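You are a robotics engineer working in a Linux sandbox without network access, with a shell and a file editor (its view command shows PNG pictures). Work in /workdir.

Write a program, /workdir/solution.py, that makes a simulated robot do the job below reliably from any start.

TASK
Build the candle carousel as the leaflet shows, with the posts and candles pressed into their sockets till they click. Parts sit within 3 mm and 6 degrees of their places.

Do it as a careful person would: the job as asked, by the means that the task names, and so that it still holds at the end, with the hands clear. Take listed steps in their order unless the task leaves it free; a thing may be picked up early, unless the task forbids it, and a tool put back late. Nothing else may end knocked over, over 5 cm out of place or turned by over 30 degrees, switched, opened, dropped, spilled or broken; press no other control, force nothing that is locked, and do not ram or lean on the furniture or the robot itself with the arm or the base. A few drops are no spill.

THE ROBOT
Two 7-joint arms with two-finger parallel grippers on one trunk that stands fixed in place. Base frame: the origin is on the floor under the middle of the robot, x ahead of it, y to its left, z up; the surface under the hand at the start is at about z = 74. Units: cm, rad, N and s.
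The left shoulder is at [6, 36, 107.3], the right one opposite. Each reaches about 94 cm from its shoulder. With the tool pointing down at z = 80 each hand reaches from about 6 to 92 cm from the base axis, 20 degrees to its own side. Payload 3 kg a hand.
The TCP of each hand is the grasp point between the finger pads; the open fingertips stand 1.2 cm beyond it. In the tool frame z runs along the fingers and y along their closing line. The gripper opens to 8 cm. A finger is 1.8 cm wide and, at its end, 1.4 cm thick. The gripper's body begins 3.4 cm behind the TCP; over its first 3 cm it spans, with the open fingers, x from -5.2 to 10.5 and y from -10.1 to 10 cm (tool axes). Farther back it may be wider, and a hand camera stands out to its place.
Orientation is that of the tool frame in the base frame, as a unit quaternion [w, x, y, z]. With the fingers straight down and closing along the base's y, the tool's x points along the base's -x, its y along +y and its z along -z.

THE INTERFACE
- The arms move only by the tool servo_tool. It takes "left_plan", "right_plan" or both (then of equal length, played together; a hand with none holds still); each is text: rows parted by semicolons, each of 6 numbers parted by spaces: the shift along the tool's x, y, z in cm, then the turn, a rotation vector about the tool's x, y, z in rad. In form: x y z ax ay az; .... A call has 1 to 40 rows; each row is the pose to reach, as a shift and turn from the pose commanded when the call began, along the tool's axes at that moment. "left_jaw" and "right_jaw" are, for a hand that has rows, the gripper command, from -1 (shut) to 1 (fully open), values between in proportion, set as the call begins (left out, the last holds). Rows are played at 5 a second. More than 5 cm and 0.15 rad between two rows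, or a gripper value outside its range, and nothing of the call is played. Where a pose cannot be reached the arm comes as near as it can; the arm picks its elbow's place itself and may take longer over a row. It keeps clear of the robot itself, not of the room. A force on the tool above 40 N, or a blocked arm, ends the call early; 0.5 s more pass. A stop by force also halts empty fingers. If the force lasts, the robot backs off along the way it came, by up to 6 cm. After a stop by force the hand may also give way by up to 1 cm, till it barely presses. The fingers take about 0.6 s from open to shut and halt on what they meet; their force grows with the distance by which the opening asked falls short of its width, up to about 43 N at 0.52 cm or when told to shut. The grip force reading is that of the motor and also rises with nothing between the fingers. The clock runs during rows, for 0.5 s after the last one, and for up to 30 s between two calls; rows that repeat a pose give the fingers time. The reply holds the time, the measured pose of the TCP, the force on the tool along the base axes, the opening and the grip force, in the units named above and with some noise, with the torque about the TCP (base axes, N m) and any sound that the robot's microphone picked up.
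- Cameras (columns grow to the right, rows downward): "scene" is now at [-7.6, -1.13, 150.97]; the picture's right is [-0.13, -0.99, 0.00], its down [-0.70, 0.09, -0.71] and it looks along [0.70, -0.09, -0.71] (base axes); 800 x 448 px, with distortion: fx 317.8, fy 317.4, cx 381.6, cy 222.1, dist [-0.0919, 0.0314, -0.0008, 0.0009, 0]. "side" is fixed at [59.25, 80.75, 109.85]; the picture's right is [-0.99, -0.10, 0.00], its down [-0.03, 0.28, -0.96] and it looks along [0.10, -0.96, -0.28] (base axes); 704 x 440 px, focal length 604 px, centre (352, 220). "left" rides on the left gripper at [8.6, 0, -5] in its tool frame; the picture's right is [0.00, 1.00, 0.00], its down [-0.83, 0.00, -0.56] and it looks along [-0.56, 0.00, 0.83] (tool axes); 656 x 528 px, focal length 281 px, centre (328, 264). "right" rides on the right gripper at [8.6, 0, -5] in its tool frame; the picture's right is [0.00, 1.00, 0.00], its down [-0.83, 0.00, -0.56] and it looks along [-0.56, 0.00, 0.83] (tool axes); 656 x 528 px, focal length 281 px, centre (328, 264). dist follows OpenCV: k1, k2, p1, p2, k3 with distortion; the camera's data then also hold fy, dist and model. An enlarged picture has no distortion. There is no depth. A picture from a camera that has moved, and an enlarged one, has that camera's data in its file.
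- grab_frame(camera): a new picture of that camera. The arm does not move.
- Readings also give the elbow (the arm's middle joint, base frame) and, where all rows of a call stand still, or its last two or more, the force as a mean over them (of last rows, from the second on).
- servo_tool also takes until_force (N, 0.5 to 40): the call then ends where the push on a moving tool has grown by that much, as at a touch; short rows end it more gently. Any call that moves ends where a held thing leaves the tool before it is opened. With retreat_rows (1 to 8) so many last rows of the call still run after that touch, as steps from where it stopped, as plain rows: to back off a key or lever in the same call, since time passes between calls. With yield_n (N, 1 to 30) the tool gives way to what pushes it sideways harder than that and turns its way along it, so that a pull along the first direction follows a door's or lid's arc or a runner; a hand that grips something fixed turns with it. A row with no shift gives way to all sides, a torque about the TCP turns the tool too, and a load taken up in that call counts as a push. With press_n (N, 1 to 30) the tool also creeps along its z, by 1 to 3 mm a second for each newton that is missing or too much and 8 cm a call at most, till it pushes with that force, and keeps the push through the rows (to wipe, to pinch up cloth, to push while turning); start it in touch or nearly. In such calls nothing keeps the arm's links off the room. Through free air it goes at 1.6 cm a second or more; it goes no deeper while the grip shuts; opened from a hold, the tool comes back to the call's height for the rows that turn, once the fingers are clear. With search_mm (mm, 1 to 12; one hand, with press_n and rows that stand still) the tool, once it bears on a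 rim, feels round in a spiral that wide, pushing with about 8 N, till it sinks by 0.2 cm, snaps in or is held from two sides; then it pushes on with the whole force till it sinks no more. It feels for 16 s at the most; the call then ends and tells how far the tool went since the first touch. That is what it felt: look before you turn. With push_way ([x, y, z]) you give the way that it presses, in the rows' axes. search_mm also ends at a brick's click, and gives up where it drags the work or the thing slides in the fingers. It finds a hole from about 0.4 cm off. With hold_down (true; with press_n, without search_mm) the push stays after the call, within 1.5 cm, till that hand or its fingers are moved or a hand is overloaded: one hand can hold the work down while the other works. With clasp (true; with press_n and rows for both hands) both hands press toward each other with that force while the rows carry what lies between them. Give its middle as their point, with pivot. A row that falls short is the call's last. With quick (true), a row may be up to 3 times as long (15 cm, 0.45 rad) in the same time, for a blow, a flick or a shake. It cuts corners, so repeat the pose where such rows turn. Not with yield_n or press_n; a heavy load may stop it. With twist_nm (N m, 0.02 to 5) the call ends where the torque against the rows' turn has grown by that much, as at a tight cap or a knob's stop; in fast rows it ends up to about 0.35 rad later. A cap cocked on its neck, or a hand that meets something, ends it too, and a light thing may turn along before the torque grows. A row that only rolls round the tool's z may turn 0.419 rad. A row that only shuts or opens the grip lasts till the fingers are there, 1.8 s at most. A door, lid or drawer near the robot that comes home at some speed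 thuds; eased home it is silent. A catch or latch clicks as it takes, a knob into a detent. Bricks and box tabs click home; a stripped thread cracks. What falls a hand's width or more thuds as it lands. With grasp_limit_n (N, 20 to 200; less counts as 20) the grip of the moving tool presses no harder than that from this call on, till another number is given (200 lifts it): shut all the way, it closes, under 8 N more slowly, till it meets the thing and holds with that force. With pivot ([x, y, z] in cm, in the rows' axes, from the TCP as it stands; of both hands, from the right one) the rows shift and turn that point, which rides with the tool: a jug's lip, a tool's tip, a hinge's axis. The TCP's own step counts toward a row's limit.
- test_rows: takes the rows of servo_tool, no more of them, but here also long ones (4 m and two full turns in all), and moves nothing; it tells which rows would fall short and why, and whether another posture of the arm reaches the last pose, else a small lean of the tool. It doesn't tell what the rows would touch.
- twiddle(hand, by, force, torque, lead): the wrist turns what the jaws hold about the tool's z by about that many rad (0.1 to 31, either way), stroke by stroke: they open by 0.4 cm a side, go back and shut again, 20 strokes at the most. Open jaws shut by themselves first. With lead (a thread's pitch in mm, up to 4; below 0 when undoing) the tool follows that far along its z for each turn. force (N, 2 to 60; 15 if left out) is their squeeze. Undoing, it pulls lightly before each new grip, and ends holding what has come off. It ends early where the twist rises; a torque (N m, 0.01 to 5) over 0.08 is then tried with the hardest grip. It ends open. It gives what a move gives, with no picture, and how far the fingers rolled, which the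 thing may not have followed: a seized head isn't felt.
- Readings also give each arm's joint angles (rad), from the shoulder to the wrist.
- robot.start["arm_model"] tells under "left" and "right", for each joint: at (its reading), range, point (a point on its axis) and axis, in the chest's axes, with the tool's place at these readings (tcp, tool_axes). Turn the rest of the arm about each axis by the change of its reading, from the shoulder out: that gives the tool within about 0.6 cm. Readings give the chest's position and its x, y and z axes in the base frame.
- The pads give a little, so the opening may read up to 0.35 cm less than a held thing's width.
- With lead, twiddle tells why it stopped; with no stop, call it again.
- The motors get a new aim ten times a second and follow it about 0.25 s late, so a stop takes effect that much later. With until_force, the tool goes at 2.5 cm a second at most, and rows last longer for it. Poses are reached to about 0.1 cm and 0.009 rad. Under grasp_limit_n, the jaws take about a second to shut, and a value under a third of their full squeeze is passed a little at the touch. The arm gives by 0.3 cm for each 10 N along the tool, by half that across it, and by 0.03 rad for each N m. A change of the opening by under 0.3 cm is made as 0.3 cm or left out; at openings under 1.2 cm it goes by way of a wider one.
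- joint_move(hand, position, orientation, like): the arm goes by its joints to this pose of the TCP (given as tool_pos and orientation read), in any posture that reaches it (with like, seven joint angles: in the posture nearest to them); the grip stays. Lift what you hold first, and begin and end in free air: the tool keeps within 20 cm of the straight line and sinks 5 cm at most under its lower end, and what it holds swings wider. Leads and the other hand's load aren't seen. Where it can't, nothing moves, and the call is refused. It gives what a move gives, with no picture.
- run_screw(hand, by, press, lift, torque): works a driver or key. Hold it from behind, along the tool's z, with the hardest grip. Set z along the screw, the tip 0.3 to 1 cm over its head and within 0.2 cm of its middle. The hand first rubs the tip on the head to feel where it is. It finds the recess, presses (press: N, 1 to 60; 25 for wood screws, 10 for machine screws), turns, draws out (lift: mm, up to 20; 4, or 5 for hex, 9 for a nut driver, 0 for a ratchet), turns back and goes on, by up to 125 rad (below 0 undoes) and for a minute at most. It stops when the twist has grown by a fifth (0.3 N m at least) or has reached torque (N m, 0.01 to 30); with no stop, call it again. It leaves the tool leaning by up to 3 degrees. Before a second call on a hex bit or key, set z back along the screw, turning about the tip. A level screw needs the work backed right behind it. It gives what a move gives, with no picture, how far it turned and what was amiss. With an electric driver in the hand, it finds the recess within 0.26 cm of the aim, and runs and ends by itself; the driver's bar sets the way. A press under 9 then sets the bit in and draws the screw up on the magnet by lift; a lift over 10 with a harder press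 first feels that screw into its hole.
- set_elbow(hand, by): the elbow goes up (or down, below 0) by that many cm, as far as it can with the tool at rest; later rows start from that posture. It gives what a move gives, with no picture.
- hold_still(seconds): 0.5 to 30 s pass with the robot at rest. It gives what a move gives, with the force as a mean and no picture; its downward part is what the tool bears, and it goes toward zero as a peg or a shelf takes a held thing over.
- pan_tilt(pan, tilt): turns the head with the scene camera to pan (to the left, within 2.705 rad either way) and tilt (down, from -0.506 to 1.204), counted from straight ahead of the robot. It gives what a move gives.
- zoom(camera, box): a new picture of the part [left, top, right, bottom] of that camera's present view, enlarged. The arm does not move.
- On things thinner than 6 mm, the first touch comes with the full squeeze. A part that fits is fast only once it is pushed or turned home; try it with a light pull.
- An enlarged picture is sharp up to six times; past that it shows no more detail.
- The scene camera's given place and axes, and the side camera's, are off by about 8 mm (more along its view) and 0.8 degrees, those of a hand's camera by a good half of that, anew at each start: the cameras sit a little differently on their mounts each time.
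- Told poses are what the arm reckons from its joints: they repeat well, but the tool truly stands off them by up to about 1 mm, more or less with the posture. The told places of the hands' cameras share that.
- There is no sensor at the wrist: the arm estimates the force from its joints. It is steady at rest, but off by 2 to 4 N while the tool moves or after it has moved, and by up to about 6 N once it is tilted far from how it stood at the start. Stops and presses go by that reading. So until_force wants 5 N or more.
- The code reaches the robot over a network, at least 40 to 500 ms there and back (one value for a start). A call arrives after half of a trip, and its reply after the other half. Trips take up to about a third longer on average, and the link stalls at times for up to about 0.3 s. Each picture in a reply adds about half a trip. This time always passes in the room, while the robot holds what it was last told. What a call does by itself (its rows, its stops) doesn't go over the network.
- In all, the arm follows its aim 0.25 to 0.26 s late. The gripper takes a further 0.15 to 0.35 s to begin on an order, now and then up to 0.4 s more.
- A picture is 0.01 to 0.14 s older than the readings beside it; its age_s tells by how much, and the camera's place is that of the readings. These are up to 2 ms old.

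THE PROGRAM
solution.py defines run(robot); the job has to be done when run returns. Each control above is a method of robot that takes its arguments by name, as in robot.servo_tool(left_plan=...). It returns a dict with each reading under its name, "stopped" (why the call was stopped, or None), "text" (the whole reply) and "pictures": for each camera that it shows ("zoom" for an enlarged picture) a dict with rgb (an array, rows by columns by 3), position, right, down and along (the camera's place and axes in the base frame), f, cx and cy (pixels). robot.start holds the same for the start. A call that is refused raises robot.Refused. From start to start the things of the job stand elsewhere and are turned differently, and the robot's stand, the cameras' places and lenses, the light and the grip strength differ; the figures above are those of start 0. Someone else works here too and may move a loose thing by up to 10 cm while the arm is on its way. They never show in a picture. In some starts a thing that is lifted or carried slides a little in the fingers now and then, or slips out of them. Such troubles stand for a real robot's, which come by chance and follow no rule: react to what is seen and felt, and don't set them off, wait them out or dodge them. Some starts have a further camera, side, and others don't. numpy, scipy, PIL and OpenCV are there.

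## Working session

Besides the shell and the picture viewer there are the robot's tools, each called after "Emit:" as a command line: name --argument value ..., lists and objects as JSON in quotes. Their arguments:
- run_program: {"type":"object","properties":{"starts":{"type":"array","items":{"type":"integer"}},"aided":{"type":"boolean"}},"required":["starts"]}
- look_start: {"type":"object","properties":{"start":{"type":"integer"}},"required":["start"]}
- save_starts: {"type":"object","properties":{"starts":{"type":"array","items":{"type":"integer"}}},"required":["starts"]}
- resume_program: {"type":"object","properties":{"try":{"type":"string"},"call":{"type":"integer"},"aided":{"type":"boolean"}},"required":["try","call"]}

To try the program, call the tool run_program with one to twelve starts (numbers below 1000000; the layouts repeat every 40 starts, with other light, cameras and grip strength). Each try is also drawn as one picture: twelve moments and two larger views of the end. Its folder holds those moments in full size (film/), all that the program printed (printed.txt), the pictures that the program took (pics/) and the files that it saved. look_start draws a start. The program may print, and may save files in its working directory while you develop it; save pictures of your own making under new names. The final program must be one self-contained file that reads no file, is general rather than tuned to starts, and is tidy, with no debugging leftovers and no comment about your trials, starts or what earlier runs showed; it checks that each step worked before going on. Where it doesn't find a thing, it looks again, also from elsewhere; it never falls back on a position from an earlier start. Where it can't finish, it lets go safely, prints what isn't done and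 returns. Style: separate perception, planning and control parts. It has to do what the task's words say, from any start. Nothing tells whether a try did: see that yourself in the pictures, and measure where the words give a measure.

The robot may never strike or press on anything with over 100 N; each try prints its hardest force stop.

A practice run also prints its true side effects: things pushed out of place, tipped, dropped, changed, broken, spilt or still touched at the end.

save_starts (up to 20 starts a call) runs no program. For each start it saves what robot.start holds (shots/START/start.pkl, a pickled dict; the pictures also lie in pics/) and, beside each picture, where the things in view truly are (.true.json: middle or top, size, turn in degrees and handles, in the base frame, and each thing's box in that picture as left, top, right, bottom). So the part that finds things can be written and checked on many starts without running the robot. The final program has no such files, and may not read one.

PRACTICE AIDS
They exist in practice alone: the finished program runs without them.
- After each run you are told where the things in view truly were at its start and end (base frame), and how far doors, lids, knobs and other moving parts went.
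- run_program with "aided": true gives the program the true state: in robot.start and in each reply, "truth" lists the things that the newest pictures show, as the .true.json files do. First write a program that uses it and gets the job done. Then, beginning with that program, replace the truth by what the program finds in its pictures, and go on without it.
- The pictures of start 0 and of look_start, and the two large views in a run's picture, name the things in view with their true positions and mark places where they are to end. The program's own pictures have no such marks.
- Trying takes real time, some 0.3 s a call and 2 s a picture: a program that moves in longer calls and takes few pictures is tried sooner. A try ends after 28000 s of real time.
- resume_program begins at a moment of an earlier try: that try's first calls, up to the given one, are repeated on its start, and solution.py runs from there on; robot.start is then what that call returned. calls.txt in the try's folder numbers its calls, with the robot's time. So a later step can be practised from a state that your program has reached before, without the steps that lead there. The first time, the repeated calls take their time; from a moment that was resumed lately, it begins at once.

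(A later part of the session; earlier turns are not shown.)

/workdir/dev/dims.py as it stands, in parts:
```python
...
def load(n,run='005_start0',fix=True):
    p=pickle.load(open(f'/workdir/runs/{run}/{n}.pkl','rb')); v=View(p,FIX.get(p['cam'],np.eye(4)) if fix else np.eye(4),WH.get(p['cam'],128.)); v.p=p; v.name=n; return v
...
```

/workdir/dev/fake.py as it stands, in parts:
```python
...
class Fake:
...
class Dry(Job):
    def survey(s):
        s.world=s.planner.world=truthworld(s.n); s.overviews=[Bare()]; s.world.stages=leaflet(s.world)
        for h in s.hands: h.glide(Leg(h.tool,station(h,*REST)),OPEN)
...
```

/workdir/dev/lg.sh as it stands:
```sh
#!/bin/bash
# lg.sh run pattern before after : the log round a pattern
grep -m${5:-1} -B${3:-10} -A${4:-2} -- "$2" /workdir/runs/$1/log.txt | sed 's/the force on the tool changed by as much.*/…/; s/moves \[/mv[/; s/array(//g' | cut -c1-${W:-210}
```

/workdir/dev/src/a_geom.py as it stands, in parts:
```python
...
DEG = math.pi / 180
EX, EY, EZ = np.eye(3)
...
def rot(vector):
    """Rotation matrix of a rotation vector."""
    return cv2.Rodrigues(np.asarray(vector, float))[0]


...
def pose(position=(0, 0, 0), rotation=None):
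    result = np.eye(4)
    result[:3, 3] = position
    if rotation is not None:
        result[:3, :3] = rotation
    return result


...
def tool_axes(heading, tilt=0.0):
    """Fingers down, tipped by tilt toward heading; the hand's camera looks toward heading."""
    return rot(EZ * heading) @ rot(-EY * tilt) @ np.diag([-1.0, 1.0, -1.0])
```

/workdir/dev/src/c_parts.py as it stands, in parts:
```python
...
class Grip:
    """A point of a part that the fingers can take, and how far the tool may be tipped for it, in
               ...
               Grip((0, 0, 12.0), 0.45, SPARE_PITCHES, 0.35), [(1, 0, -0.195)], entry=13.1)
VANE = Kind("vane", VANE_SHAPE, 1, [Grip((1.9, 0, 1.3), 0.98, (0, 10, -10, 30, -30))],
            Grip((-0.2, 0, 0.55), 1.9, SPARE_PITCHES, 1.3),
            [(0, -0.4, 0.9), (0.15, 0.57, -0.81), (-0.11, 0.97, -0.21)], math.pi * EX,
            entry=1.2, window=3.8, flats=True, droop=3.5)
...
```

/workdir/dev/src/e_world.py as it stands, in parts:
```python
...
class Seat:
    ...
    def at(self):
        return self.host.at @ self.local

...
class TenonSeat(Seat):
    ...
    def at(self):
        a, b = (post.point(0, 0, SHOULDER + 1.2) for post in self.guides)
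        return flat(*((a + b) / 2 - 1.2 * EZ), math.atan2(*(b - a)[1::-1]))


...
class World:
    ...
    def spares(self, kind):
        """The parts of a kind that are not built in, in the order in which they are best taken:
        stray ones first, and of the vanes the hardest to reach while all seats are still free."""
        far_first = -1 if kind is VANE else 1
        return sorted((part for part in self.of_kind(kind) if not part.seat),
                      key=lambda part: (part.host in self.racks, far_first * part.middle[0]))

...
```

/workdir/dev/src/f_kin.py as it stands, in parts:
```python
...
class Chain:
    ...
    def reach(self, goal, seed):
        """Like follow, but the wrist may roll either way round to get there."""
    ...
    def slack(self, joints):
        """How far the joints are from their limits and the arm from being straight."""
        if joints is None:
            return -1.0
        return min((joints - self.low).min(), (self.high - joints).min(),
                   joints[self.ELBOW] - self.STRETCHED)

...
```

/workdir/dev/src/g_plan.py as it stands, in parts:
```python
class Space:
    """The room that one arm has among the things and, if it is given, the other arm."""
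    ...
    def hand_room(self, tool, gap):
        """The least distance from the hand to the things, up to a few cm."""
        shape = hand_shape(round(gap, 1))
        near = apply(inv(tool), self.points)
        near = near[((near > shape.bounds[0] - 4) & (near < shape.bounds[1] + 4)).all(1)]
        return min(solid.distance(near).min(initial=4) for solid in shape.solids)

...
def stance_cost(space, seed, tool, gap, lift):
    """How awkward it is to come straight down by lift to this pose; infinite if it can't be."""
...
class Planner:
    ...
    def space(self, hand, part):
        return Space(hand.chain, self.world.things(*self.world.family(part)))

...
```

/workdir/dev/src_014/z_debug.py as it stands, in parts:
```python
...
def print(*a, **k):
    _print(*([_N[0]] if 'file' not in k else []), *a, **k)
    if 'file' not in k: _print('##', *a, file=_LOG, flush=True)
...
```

```bash
cd /workdir; W=200 dev/lg.sh 015_start10 '^42 t' 0 22; W=200 dev/lg.sh 015_start10 '^367 t' 0 32; W=200 dev/lg.sh 015_start10 '^487 t' 0 20
```

```text
42 t=None zoom left search<take_stock
43 t=None zoom right search<take_stock
   FIT fit_closely [('crossbar', 0.64, [57.21, -7.4, 74.84], 83.5, 57.3)] mv[[ 0.09,  0.  , -0.96,  7.19, -0.  ,  1.03])]
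      TRUE crossbar [57.2, -7.4, 74.6] -97.0 0 [74.0, 75.2]
   FIT fit_closely [('crossbar', 0.66, [57.24, -7.44, 74.55], 83.0, 56.5)] mv[[ 0.03, -0.04, -0.29,  1.36,  0.63,  0.12])]
      TRUE crossbar [57.2, -7.4, 74.6] -97.0 0 [74.0, 75.2]
   FIT fit_closely [('crossbar', 0.95, [57.21, -7.33, 74.64], 82.9, 0.2)] mv[[  0.09,   0.07,  -1.16,   4.12, -32.69,   3.77])]
      TRUE crossbar [57.2, -7.4, 74.6] -97.0 0 [74.0, 75.2]
   FIT fit_closely [('crossbar', 0.95, [57.2, -7.35, 74.63], 82.9, 0.2)] mv[[-0.01, -0.02, -0.01, -0.05,  0.04,  0.01])]
      TRUE crossbar [57.2, -7.4, 74.6] -97.0 0 [74.0, 75.2]
44 t=125.5 servo right travel<take_hold<pick n=14 {'right_jaw': -0.07} p=[57.23, -7.34, 81.47] F=[0.1, -0.7, 0.8] gap=3.68 q=[ 0.   0.6  0.5  2.1 -0.5  0.6 -0.6]
45 t=None zoom right refresh<take_hold<pick
   FIT refresh [('crossbar', 0.97, [57.28, -7.29, 74.61], 82.8, 0.0)] mv[[ 0.08,  0.05,  0.01, -0.  ,  0.  , -0.06])]
      TRUE crossbar [57.2, -7.4, 74.6] -97.0 0 [74.0, 75.2]
46 t=126.9 servo right take_hold<pick<fetch n=1  p=[57.26, -7.37, 80.45] F=[0.1, -0.1, -0.1] gap=3.68 q=[ 0.   0.6  0.5  2.1 -0.5  0.6 -0.6]
47 t=129.6 servo right feel<take_hold<pick n=10 {'until_force': 8} p=[57.32, -7.32, 75.49] F=[1.2, -0.1, 0.4] gap=3.68 q=[ 0.1  0.7  0.4  2.  -0.5  0.5 -0.6]
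48 t=131.6 servo right set_gap<grasp<take_hold n=4 {'right_jaw': -1.0} p=[57.32, -7.32, 75.47] F=[1.1, -0.3, 0.4] gap=2.17 q=[ 0.1  0.7  0.4  2.  -0.5  0.5 -0.6]
49 t=133.0 servo right feel<pick<fetch n=3 {'until_force': 15} p=[57.33, -7.34, 76.78] F=[1.0, -1.5, -0.6] gap=2.17 q=[ 0.1  0.7  0.4  2.  -0.5  0.5 -0.6]
50 t=134.7 servo right travel<set_down<forward n=3  p=[57.4, -7.33, 82.94] F=[0.3, -0.7, -0.2] gap=2.17 q=[ 0.   0.6  0.5  2.1 -0.4  0.6 -0.7]
51 t=138.7 servo right travel<set_down<forward n=16  p=[70.03, -49.93, 83.01] F=[-0.9, 0.0, 0.2] gap=2.17 q=[-0.3  0.6  0.1  1.8 -0.1  0.7 -0.2]
52 t=139.8 servo right travel<set_down<forward n=2  p=[70.0, -50.01, 78.56] F=[-0.6, -0.4, -0.7] gap=2.17 q=[-0.3  0.7  0.1  1.8 -0.1  0.6 -0.2]
53 t=143.7 servo right feel<set_down<forward n=18 {'until_force': 7} p=[70.02, -50.01, 75.49] F=[-0.7, -1.2, -0.1] gap=2.17 q=[-0.3  0.8  0.1  1.7 -0.1  0.6 -0.2]
      TEXT ["stopped in row 15 (right hand): …
367 t=729.4 servo right feel<back_off<take_stock n=5 {'until_force': 15} p=[86.19, -31.38, 83.82] F=[1.1, -0.8, 0.5] gap=2.46 q=[-0.   1.2  0.   0.9  0.5  1.1  1.3]
368 t=732.8 servo left travel<take_stock n=13 {'left_jaw': 1.0} p=[63.06, 18.01, 105.95] F=[-1.7, -1.1, -0.3] gap=8.0 q=[ 0.1  0.2  0.2  1.9 -0.1  1.1  0.1]
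369 t=737.6 servo right travel<take_stock n=20 {'right_jaw': 1.0} p=[63.0, -18.11, 106.07] F=[0.0, -1.0, -0.1] gap=8.0 q=[ 0.2  0.2  0.1  1.9 -0.   1.1  0.1]
370 t=None grab_ left take_stock
371 t=None grab_ right take_stock
   FIT take_stock [('base', 0.88, [65.2, -5.04, 75.83], 145.2, 0.3)] mv[[ 0.  , -0.01,  0.  ,  0.  ,  0.  ,  0.  ])]
      TRUE base [65.1, -5.1, 75.8] -35.0 0 [74.0, 77.6]
372 t=None zoom left search<take_stock
373 t=None zoom right search<take_stock
   FIT fit_closely [('vane', 0.83, [86.7, -28.97, 77.46], 88.5, 1.6)] mv[[ -0.54,  -0.23,   0.46,  -6.94,  -0.4 , -10.96])]
      TRUE vane [86.2, -28.9, 77.8] 88.0 2 [76.1, 79.4]
   FIT fit_closely [('vane', 0.9, [86.62, -29.02, 77.53], 87.4, 2.5)] mv[[-0.08, -0.04,  0.07, -1.11,  0.25, -1.07])]
      TRUE vane [86.2, -28.9, 77.8] 88.0 2 [76.1, 79.4]
   FIT fit_closely [('vane', 0.72, [87.02, -29.25, 77.65], 5.9, 178.6)] mv[[ -0.22,  -0.45,   0.13,  -6.56,  -0.63, -10.57])]
      TRUE vane [86.2, -28.9, 77.8] 88.0 2 [76.1, 79.4]
   FIT fit_closely [('vane', 0.8, [86.73, -29.11, 77.95], -61.7, 177.3)] mv[[-0.29,  0.13,  0.3 , -1.61,  0.42, -1.6 ])]
      TRUE vane [86.2, -28.9, 77.8] 88.0 2 [76.1, 79.4]
374 t=752.1 servo right travel<take_hold<pick n=20 {'right_jaw': -0.38} p=[81.87, -35.39, 84.8] F=[0.7, -0.6, -0.7] gap=2.49 q=[ 0.1  0.9 -0.2  1.2  0.2  1.   1.5]
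375 t=None zoom right refresh<take_hold<pick
   FIT refresh [('vane', 0.89, [81.75, -38.05, 77.64], -89.6, 3.7)] mv[[-0.08, -0.02,  0.04,  0.16,  0.76,  0.28])]
      TRUE vane [81.6, -38.1, 77.7] -90.0 4 [75.8, 79.5]
376 t=753.6 servo right take_hold<pick<fetch n=1  p=[81.75, -35.42, 83.85] F=[-0.4, -0.5, 0.9] gap=2.49 q=[ 0.1  1.  -0.2  1.2  0.2  1.   1.4]
377 t=756.6 servo right feel<take_hold<pick n=11 {'until_force': 8} p=[81.75, -35.4, 78.82] F=[0.6, -1.3, 1.2] gap=2.49 q=[ 0.1  1.1 -0.1  1.2  0.2  1.   1.4]
378 t=758.5 servo right set_gap<grasp<take_hold n=4 {'right_jaw': -1.0} p=[81.71, -35.39, 78.82] F=[-1.4, -0.9, 1.0] gap=0.93 q=[ 0.1  1.1 -0.1  1.2  0.2  1.   1.4]
379 t=760.3 servo right feel<pick<fetch n=5 {'until_force': 15} p=[81.76, -35.57, 81.24] F=[0.8, 0.0, -0.2] gap=0.93 q=[ 0.1  1.  -0.2  1.2  0.2  1.   1.4]
380 t=None zoom left check_base<deliver<forward
   FIT check_base [('base', 0.87, [65.19, -5.05, 75.83], 145.2, 0.3)] mv[[-0.01, -0.01,  0.  ,  0.  ,  0.  , -0.03])]
      TRUE base [65.1, -5.1, 75.8] -35.0 0 [74.0, 77.6]
381 t=763.9 servo right travel<deliver<forward n=7  p=[81.79, -35.64, 100.14] F=[1.1, -1.1, -1.1] gap=0.93 q=[ 0.1  0.8 -0.2  1.1  0.2  1.3  1.5]
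382 t=769.1 servo right travel<deliver<forward n=22  p=[69.09, -3.57, 100.3] F=[1.2, -0.7, 0.1] gap=0.93 q=[ 0.3  0.6  0.2  1.4 -0.1  1.1  0.1]
383 t=None zoom right measure_hold<deliver<forward
384 t=None zoom left measure_hold<deliver<forward
   FIT fit_held [('vane', 0.91, [71.62, -2.32, 99.54], 25.1, 2.6)] mv[[-0.08,  0.04, -0.15,  0.1 , -2.34, -0.3 ])]
487 t=None zoom left check_seated<_jcs<deliver
   FIT check_seated [('vane', 0.78, [59.29, -7.71, 95.12], -156.0, 2.8), ('spindle', 0.94, [65.4, -4.92, 87.52], 84.0, 0.9)] mv[[ 0.02,  0.01,  0.06, -0.22,  0.09,  0.06]), [ 0.03,  0.04, -0.  ,  0.  
      TRUE vane [59.1, -7.8, 95.1] -156.0 3 [93.3, 96.8]
      TRUE spindle [65.2, -5.0, 87.4] -96.0 1 [77.8, 97.1]
   FIT check_seated [('vane', 0.78, [59.29, -7.71, 95.12], -156.0, 2.8), ('spindle', 0.94, [65.41, -4.92, 87.53], 83.9, 0.8)] mv[[ 0.09, -0.02,  0.05, -0.14,  3.78,  0.58]), [ 0.02,  0.01,  0.  ,  0. 
      TRUE vane [59.1, -7.8, 95.1] -156.0 3 [93.3, 96.8]
      TRUE spindle [65.2, -5.0, 87.4] -96.0 1 [77.8, 97.1]
   SEATED vane [0.03 0.06 0.06 0.  ] False
## neither hand can take the vane to its place
488 t=973.8 servo right travel<take_stock n=26 {'right_jaw': 1.0} p=[62.76, -15.88, 105.23] F=[1.0, 0.6, 0.5] gap=8.0 q=[ 0.1  0.2  0.3  1.9 -0.1  1.1 -0.5]
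489 t=976.5 servo right travel<take_stock n=10 {'right_jaw': 1.0} p=[63.01, -17.96, 106.01] F=[1.1, -1.5, 0.4] gap=8.0 q=[ 0.1  0.2  0.2  1.9 -0.   1.1  0.1]
490 t=979.9 servo left travel<take_stock n=13 {'left_jaw': 1.0} p=[63.02, 18.06, 106.06] F=[-1.3, 0.0, 0.3] gap=8.0 q=[ 0.1  0.2  0.2  1.9 -0.   1.1  0.1]
491 t=None grab_ left take_stock
492 t=None grab_ right take_stock
   FIT take_stock [('base', 0.86, [65.21, -5.04, 75.84], 145.2, 0.3)] mv[[-0.08,  0.01,  0.  ,  0.  ,  0.  ,  0.01])]
      TRUE base [65.1, -5.1, 75.8] -35.0 0 [74.0, 77.6]
## neither hand can take the vane to its place
493 t=982.2 servo right travel<take_stock n=1 {'right_jaw': 1.0} p=[63.03, -17.97, 105.99] F=[0.4, -1.7, 0.7] gap=8.0 q=[ 0.1  0.2  0.2  1.9 -0.   1.1  0.1]
494 t=983.2 servo left travel<take_stock n=1 {'left_jaw': 1.0} p=[63.01, 18.05, 106.06] F=[-1.4, 0.1, 0.2] gap=8.0 q=[ 0.1  0.2  0.2  1.9 -0.   1.1  0.1]
495 t=None grab_ left take_stock
496 t=None grab_ right take_stock
```

```bash
cd /workdir; python3 -c "
import cv2,numpy as np
a=[cv2.imread(f'runs/015_start10/fit_{n:03d}.jpg') for n in (41,43)]
cv2.imwrite('view/a.png',np.vstack(a))"
```

```text
(no output)
```

View /workdir/view/a.png

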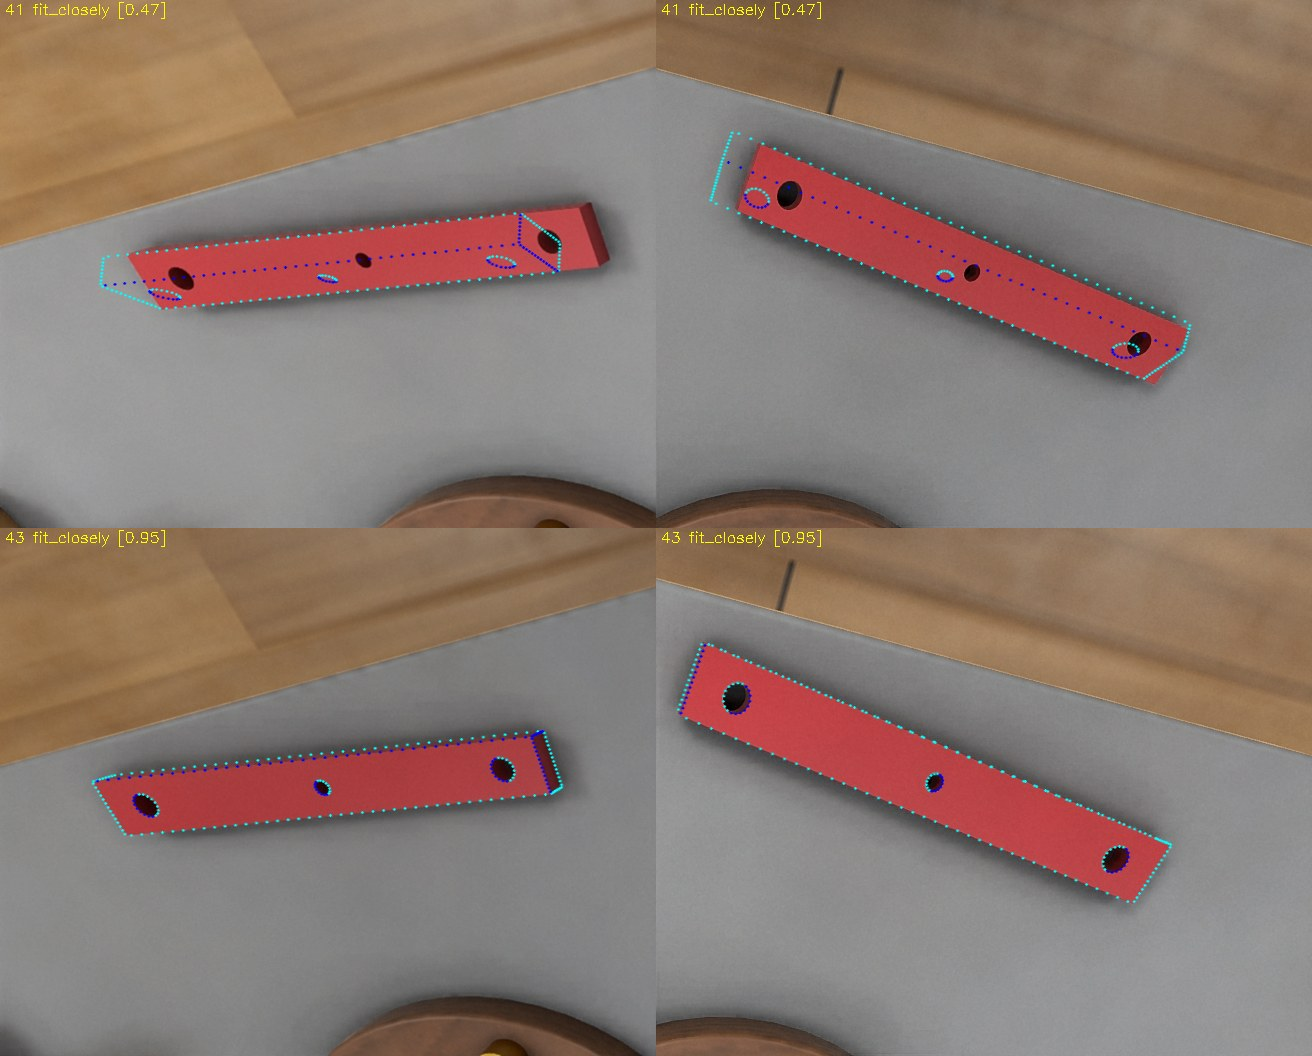

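```bash
cd /workdir; python3 - <<'E'
import pickle,numpy as np
for n in range(20):
    s=pickle.load(open(f'shots/{n}/start.pkl','rb')); print(n,s['chest position'],np.round(s['chest axes'][0],3),end=' | ')
E
echo; python3 - <<'E'
import re
p='/workdir/dev/src/c_parts.py'; s=open(p).read()
s=s.replace('Grip((1.9, 0, 1.3), 0.98, (0, 10, -10, 30, -30))','Grip((1.6, 0, 1.38), 0.98, (0, 10, -10, 30, -30))')
open(p,'w').write(s)
E
cd dev; python3 fake.py 10 2>&1 | grep -i -E 'vane|calls'
```

```text
0 [-0.0, 0.01, 107.31] [1. 0. 0.] | 1 [0.01, 0.02, 107.28] [1. 0. 0.] | 2 [-0.0, 0.0, 107.31] [1. 0. 0.] | 3 [-0.01, -0.02, 107.33] [1. 0. 0.] | 4 [0.01, 0.02, 107.32] [1. 0. 0.] | 5 [0.02, 0.02, 107.3] [1. 0. 0.] | 6 [0.0, 0.01, 107.3] [1. 0. 0.] | 7 [-0.0, -0.01, 107.31] [1. 0. 0.] | 8 [0.0, 0.01, 107.29] [1. 0. 0.] | 9 [0.0, -0.01, 107.29] [1. 0. 0.] | 10 [0.0, 0.0, 107.3] [1. 0. 0.] | 11 [0.0, -0.01, 107.3] [1. 0. 0.] | 12 [0.01, -0.01, 107.3] [1. 0. 0.] | 13 [0.01, 0.0, 107.31] [1. 0. 0.] | 14 [-0.01, -0.01, 107.3] [1. 0. 0.] | 15 [0.02, -0.01, 107.29] [1. 0. 0.] | 16 [0.0, 0.0, 107.31] [1. 0. 0.] | 17 [0.01, 0.01, 107.29] [1. 0. 0.] | 18 [0.01, 0.01, 107.3] [1. 0. 0.] | 19 [-0.01, -0.02, 107.3] [1. 0. 0.] | 
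  vane right cost 6.85 pick [ 86.   -31.82  78.86] -91 tilt 27 roll -4 place [61.55 -6.61 96.13] 25 38.7s
  vane right cost 3.55 pick [ 81.6  -35.18  78.86] -90 tilt 4 roll 0 place [65.33 -1.21 96.13] 85 41.4s
  vane right cost 4.00 pick [ 77.2  -31.82  78.86] 90 tilt 14 roll 0 place [65.33 -1.21 96.13] 85 43.9s
  vane right cost 3.40 pick [ 72.8  -35.18  78.86] -90 tilt 4 roll 0 place [61.89 -2.82 96.13] 145 45.7s
  vane right cost 4.26 pick [ 68.4  -31.82  78.86] 90 tilt 14 roll 0 place [61.89 -2.82 96.13] 145 47.4s
  vane right cost 4.19 pick [ 64.   -35.18  78.86] 90 tilt 4 roll 0 place [64.67 -8.79 96.13] 85 50.2s
10 calls 270 rows 1797 minslack 0.07 swivel 0.83 worst (6.85, 'vane') site [65. -5.] 51s
```

```bash
cd /workdir/dev; cat > t2.py <<'E'
exec(open('/workdir/dev/fake.py').read().split("if __name__")[0])
r=Fake(10); j=Dry(r); j.n=10; j.survey(); w=j.world; h=j.hands[1]
part=w.spares(VANE)[0]; sp=j.planner.space(h,part); print(part.at[:3,3])
for x,z in((1.9,1.3),(1.7,1.38),(1.6,1.38)):
  for spin in(0,math.pi):
    for pitch in(0,10,-10,20,-20,30,-30):
        out=[]
        for roll in(0,4,-4):
            tool=part.at@pose((x,0,z),tool_axes(spin,pitch*DEG))@pose(rotation=rot(roll*DEG*EX))
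            q=h.chain.reach(tool,h.joints); out.append('%5.2f/%4.2f/%5.2f'%(h.chain.slack(q),sp.hand_room(tool,2.48),stance_cost(sp,h.joints,tool,2.48,6)))
        print(x,round(spin),'%3d'%pitch,*out,'own %.2f'%Space(None,[part]).hand_room(part.at@pose((x,0,z),tool_axes(spin,pitch*DEG)),1.1))
E
python3 t2.py
```

```text
[ 86.   -33.5   77.58]
1.9 0   0  0.09/0.15/  inf  0.39/0.04/  inf -1.00/0.05/  inf own 0.06
1.9 0  10  0.17/0.19/ 3.58  0.42/0.11/  inf -1.00/0.11/  inf own 0.06
1.9 0 -10 -1.00/0.13/  inf  0.34/-0.02/  inf -1.00/-0.01/  inf own 0.06
1.9 0  20  0.15/0.28/ 3.49  0.41/0.28/ 2.44 -1.00/0.28/  inf own -0.01
1.9 0 -20 -1.00/0.21/  inf  0.23/0.06/  inf -1.00/0.07/  inf own 0.06
1.9 0  30 -1.00/0.26/  inf  0.38/-0.06/  inf -1.00/0.42/  inf own -0.14
1.9 0 -30 -1.00/0.24/  inf -1.00/0.09/  inf -1.00/0.10/  inf own 0.06
1.9 3   0  0.09/0.15/  inf -1.00/0.05/  inf  0.39/0.04/  inf own 0.06
1.9 3  10 -1.00/0.13/  inf -1.00/-0.01/  inf  0.34/-0.02/  inf own 0.06
1.9 3 -10  0.17/0.19/ 3.66 -1.00/0.11/  inf  0.40/0.11/  inf own 0.06
1.9 3  20 -1.00/0.21/  inf -1.00/0.07/  inf  0.23/0.06/  inf own 0.06
1.9 3 -20  0.15/0.28/ 3.55 -1.00/0.28/  inf  0.41/0.28/ 2.51 own -0.01
1.9 3  30 -1.00/0.24/  inf -1.00/0.10/  inf -1.00/0.09/  inf own -0.06
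1.9 3 -30 -1.00/0.42/  inf -1.00/0.42/  inf  0.38/0.42/ 2.44 own -0.14
1.7 0   0  0.12/0.09/  inf  0.39/-0.04/  inf -1.00/-0.04/  inf own 0.06
1.7 0  10  0.17/0.14/ 3.63  0.42/0.03/  inf -1.00/0.04/  inf own 0.06
1.7 0 -10 -1.00/0.18/  inf  0.34/0.02/  inf -1.00/0.03/  inf own 0.06
1.7 0  20  0.16/0.16/ 3.66  0.41/0.12/ 2.68 -1.00/0.12/  inf own 0.06
1.7 0 -20 -1.00/0.22/  inf  0.24/0.06/  inf -1.00/0.07/  inf own 0.06
1.7 0  30 -1.00/0.26/  inf  0.38/-0.05/  inf -1.00/0.29/  inf own 0.06
1.7 0 -30 -1.00/0.21/  inf -1.00/0.06/  inf -1.00/0.07/  inf own 0.06
1.7 3   0  0.12/0.09/  inf -1.00/-0.04/  inf  0.39/-0.04/  inf own 0.06
1.7 3  10 -1.00/0.18/  inf -1.00/0.03/  inf  0.34/0.02/  inf own 0.06
1.7 3 -10  0.17/0.14/ 3.71 -1.00/0.04/  inf  0.40/0.03/  inf own 0.06
1.7 3  20 -1.00/0.22/  inf -1.00/0.07/  inf  0.24/0.06/  inf own 0.06
1.7 3 -20  0.16/0.16/ 3.72 -1.00/0.12/  inf  0.42/0.12/ 2.74 own 0.06
1.7 3  30 -1.00/0.21/  inf -1.00/0.07/  inf -1.00/0.06/  inf own -0.09
1.7 3 -30 -1.00/0.29/  inf -1.00/0.29/  inf  0.38/0.29/ 2.63 own 0.06
1.6 0   0  0.12/0.09/  inf  0.39/-0.06/  inf -1.00/-0.05/  inf own 0.06
1.6 0  10  0.17/0.08/  inf  0.42/-0.03/  inf -1.00/-0.02/  inf own 0.06
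1.6 0 -10 -1.00/0.16/  inf  0.35/0.01/  inf -1.00/0.02/  inf own 0.06
1.6 0  20  0.15/0.12/ 3.73  0.41/0.03/  inf -1.00/0.03/  inf own 0.06
1.6 0 -20 -1.00/0.18/  inf  0.25/0.03/  inf -1.00/0.04/  inf own 0.06
1.6 0  30 -1.00/0.20/  inf  0.38/-0.05/  inf -1.00/0.20/  inf own 0.06
1.6 0 -30 -1.00/0.16/  inf -1.00/0.01/  inf -1.00/0.02/  inf own 0.06
1.6 3   0  0.12/0.09/  inf -1.00/-0.05/  inf  0.39/-0.06/  inf own 0.06
1.6 3  10 -1.00/0.16/  inf -1.00/0.02/  inf  0.35/0.01/  inf own 0.06
1.6 3 -10  0.17/0.08/  inf -1.00/-0.02/  inf  0.40/-0.03/  inf own 0.06
1.6 3  20 -1.00/0.18/  inf -1.00/0.04/  inf  0.25/0.03/  inf own 0.06
1.6 3 -20  0.15/0.12/ 3.79 -1.00/0.03/  inf  0.41/0.03/  inf own 0.06
1.6 3  30 -1.00/0.16/  inf -1.00/0.02/  inf -1.00/0.01/  inf own -0.14
1.6 3 -30 -1.00/0.20/  inf -1.00/0.20/  inf  0.38/0.20/ 2.77 own 0.06
```

```bash
cd /workdir/dev; sed -i 's/Grip((1.6, 0, 1.38), 0.98/Grip((1.7, 0, 1.58), 0.98/' src/c_parts.py; sed -i 's/for x,z in((1.9,1.3),(1.7,1.38),(1.6,1.38))/for x,z in((1.7,1.58),)/' t2.py; python3 t2.py; python3 fake.py 10 2>&1 | grep -i -E 'vane|calls'
```

```text
[ 86.   -33.5   77.58]
1.7 0   0  0.12/0.29/ 3.57  0.39/0.14/ 2.74 -1.00/0.15/  inf own 0.06
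1.7 0  10  0.18/0.30/ 3.36  0.42/0.17/ 2.58 -1.00/0.20/  inf own 0.06
1.7 0 -10 -1.00/0.37/  inf  0.35/0.18/ 2.86 -1.00/0.23/  inf own 0.06
1.7 0  20  0.16/0.34/ 3.36  0.42/0.21/ 2.54 -1.00/0.24/  inf own 0.06
1.7 0 -20 -1.00/0.41/  inf  0.25/0.21/ 3.20 -1.00/0.26/  inf own 0.06
1.7 0  30 -1.00/0.26/  inf  0.38/-0.04/  inf -1.00/0.39/  inf own 0.06
1.7 0 -30 -1.00/0.39/  inf -1.00/0.19/  inf -1.00/0.24/  inf own 0.06
1.7 3   0  0.12/0.29/ 3.67 -1.00/0.15/  inf  0.39/0.14/ 2.79 own 0.06
1.7 3  10 -1.00/0.37/  inf -1.00/0.23/  inf  0.35/0.18/ 2.92 own 0.06
1.7 3 -10  0.18/0.30/ 3.44 -1.00/0.20/  inf  0.40/0.17/ 2.78 own 0.06
1.7 3  20 -1.00/0.41/  inf -1.00/0.26/  inf  0.25/0.21/ 3.28 own 0.06
1.7 3 -20  0.16/0.34/ 3.42 -1.00/0.24/  inf  0.42/0.21/ 2.61 own 0.06
1.7 3  30 -1.00/0.39/  inf -1.00/0.24/  inf -1.00/0.19/  inf own 0.06
1.7 3 -30 -1.00/0.39/  inf -1.00/0.39/  inf  0.38/0.39/ 2.47 own 0.06
  vane right cost 3.69 pick [ 86.   -31.71  79.05] 90 tilt 5 roll 4 place [68.53 -3.35 96.33] 25 37.4s
  vane right cost 2.73 pick [ 81.6  -35.29  79.05] -90 tilt 4 roll 0 place [65.34 -1.11 96.33] 85 39.2s
  vane right cost 2.90 pick [ 77.2  -31.71  79.05] 90 tilt 4 roll 0 place [61.8  -2.76 96.33] 145 41.9s
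  vane right cost 2.26 pick [ 72.8  -35.29  79.05] -90 tilt 4 roll 0 place [68.19 -7.24 96.33] -35 44.3s
  vane right cost 3.03 pick [ 68.4  -31.71  79.05] 90 tilt 4 roll 0 place [61.46 -6.65 96.33] -155 46.1s
  vane right cost 3.64 pick [ 64.   -35.29  79.05] 90 tilt 4 roll 0 place [64.66 -8.89 96.33] 85 48.5s
10 calls 271 rows 1796 minslack 0.07 swivel 0.83 worst (3.69, 'vane') site [65. -5.] 49s
```

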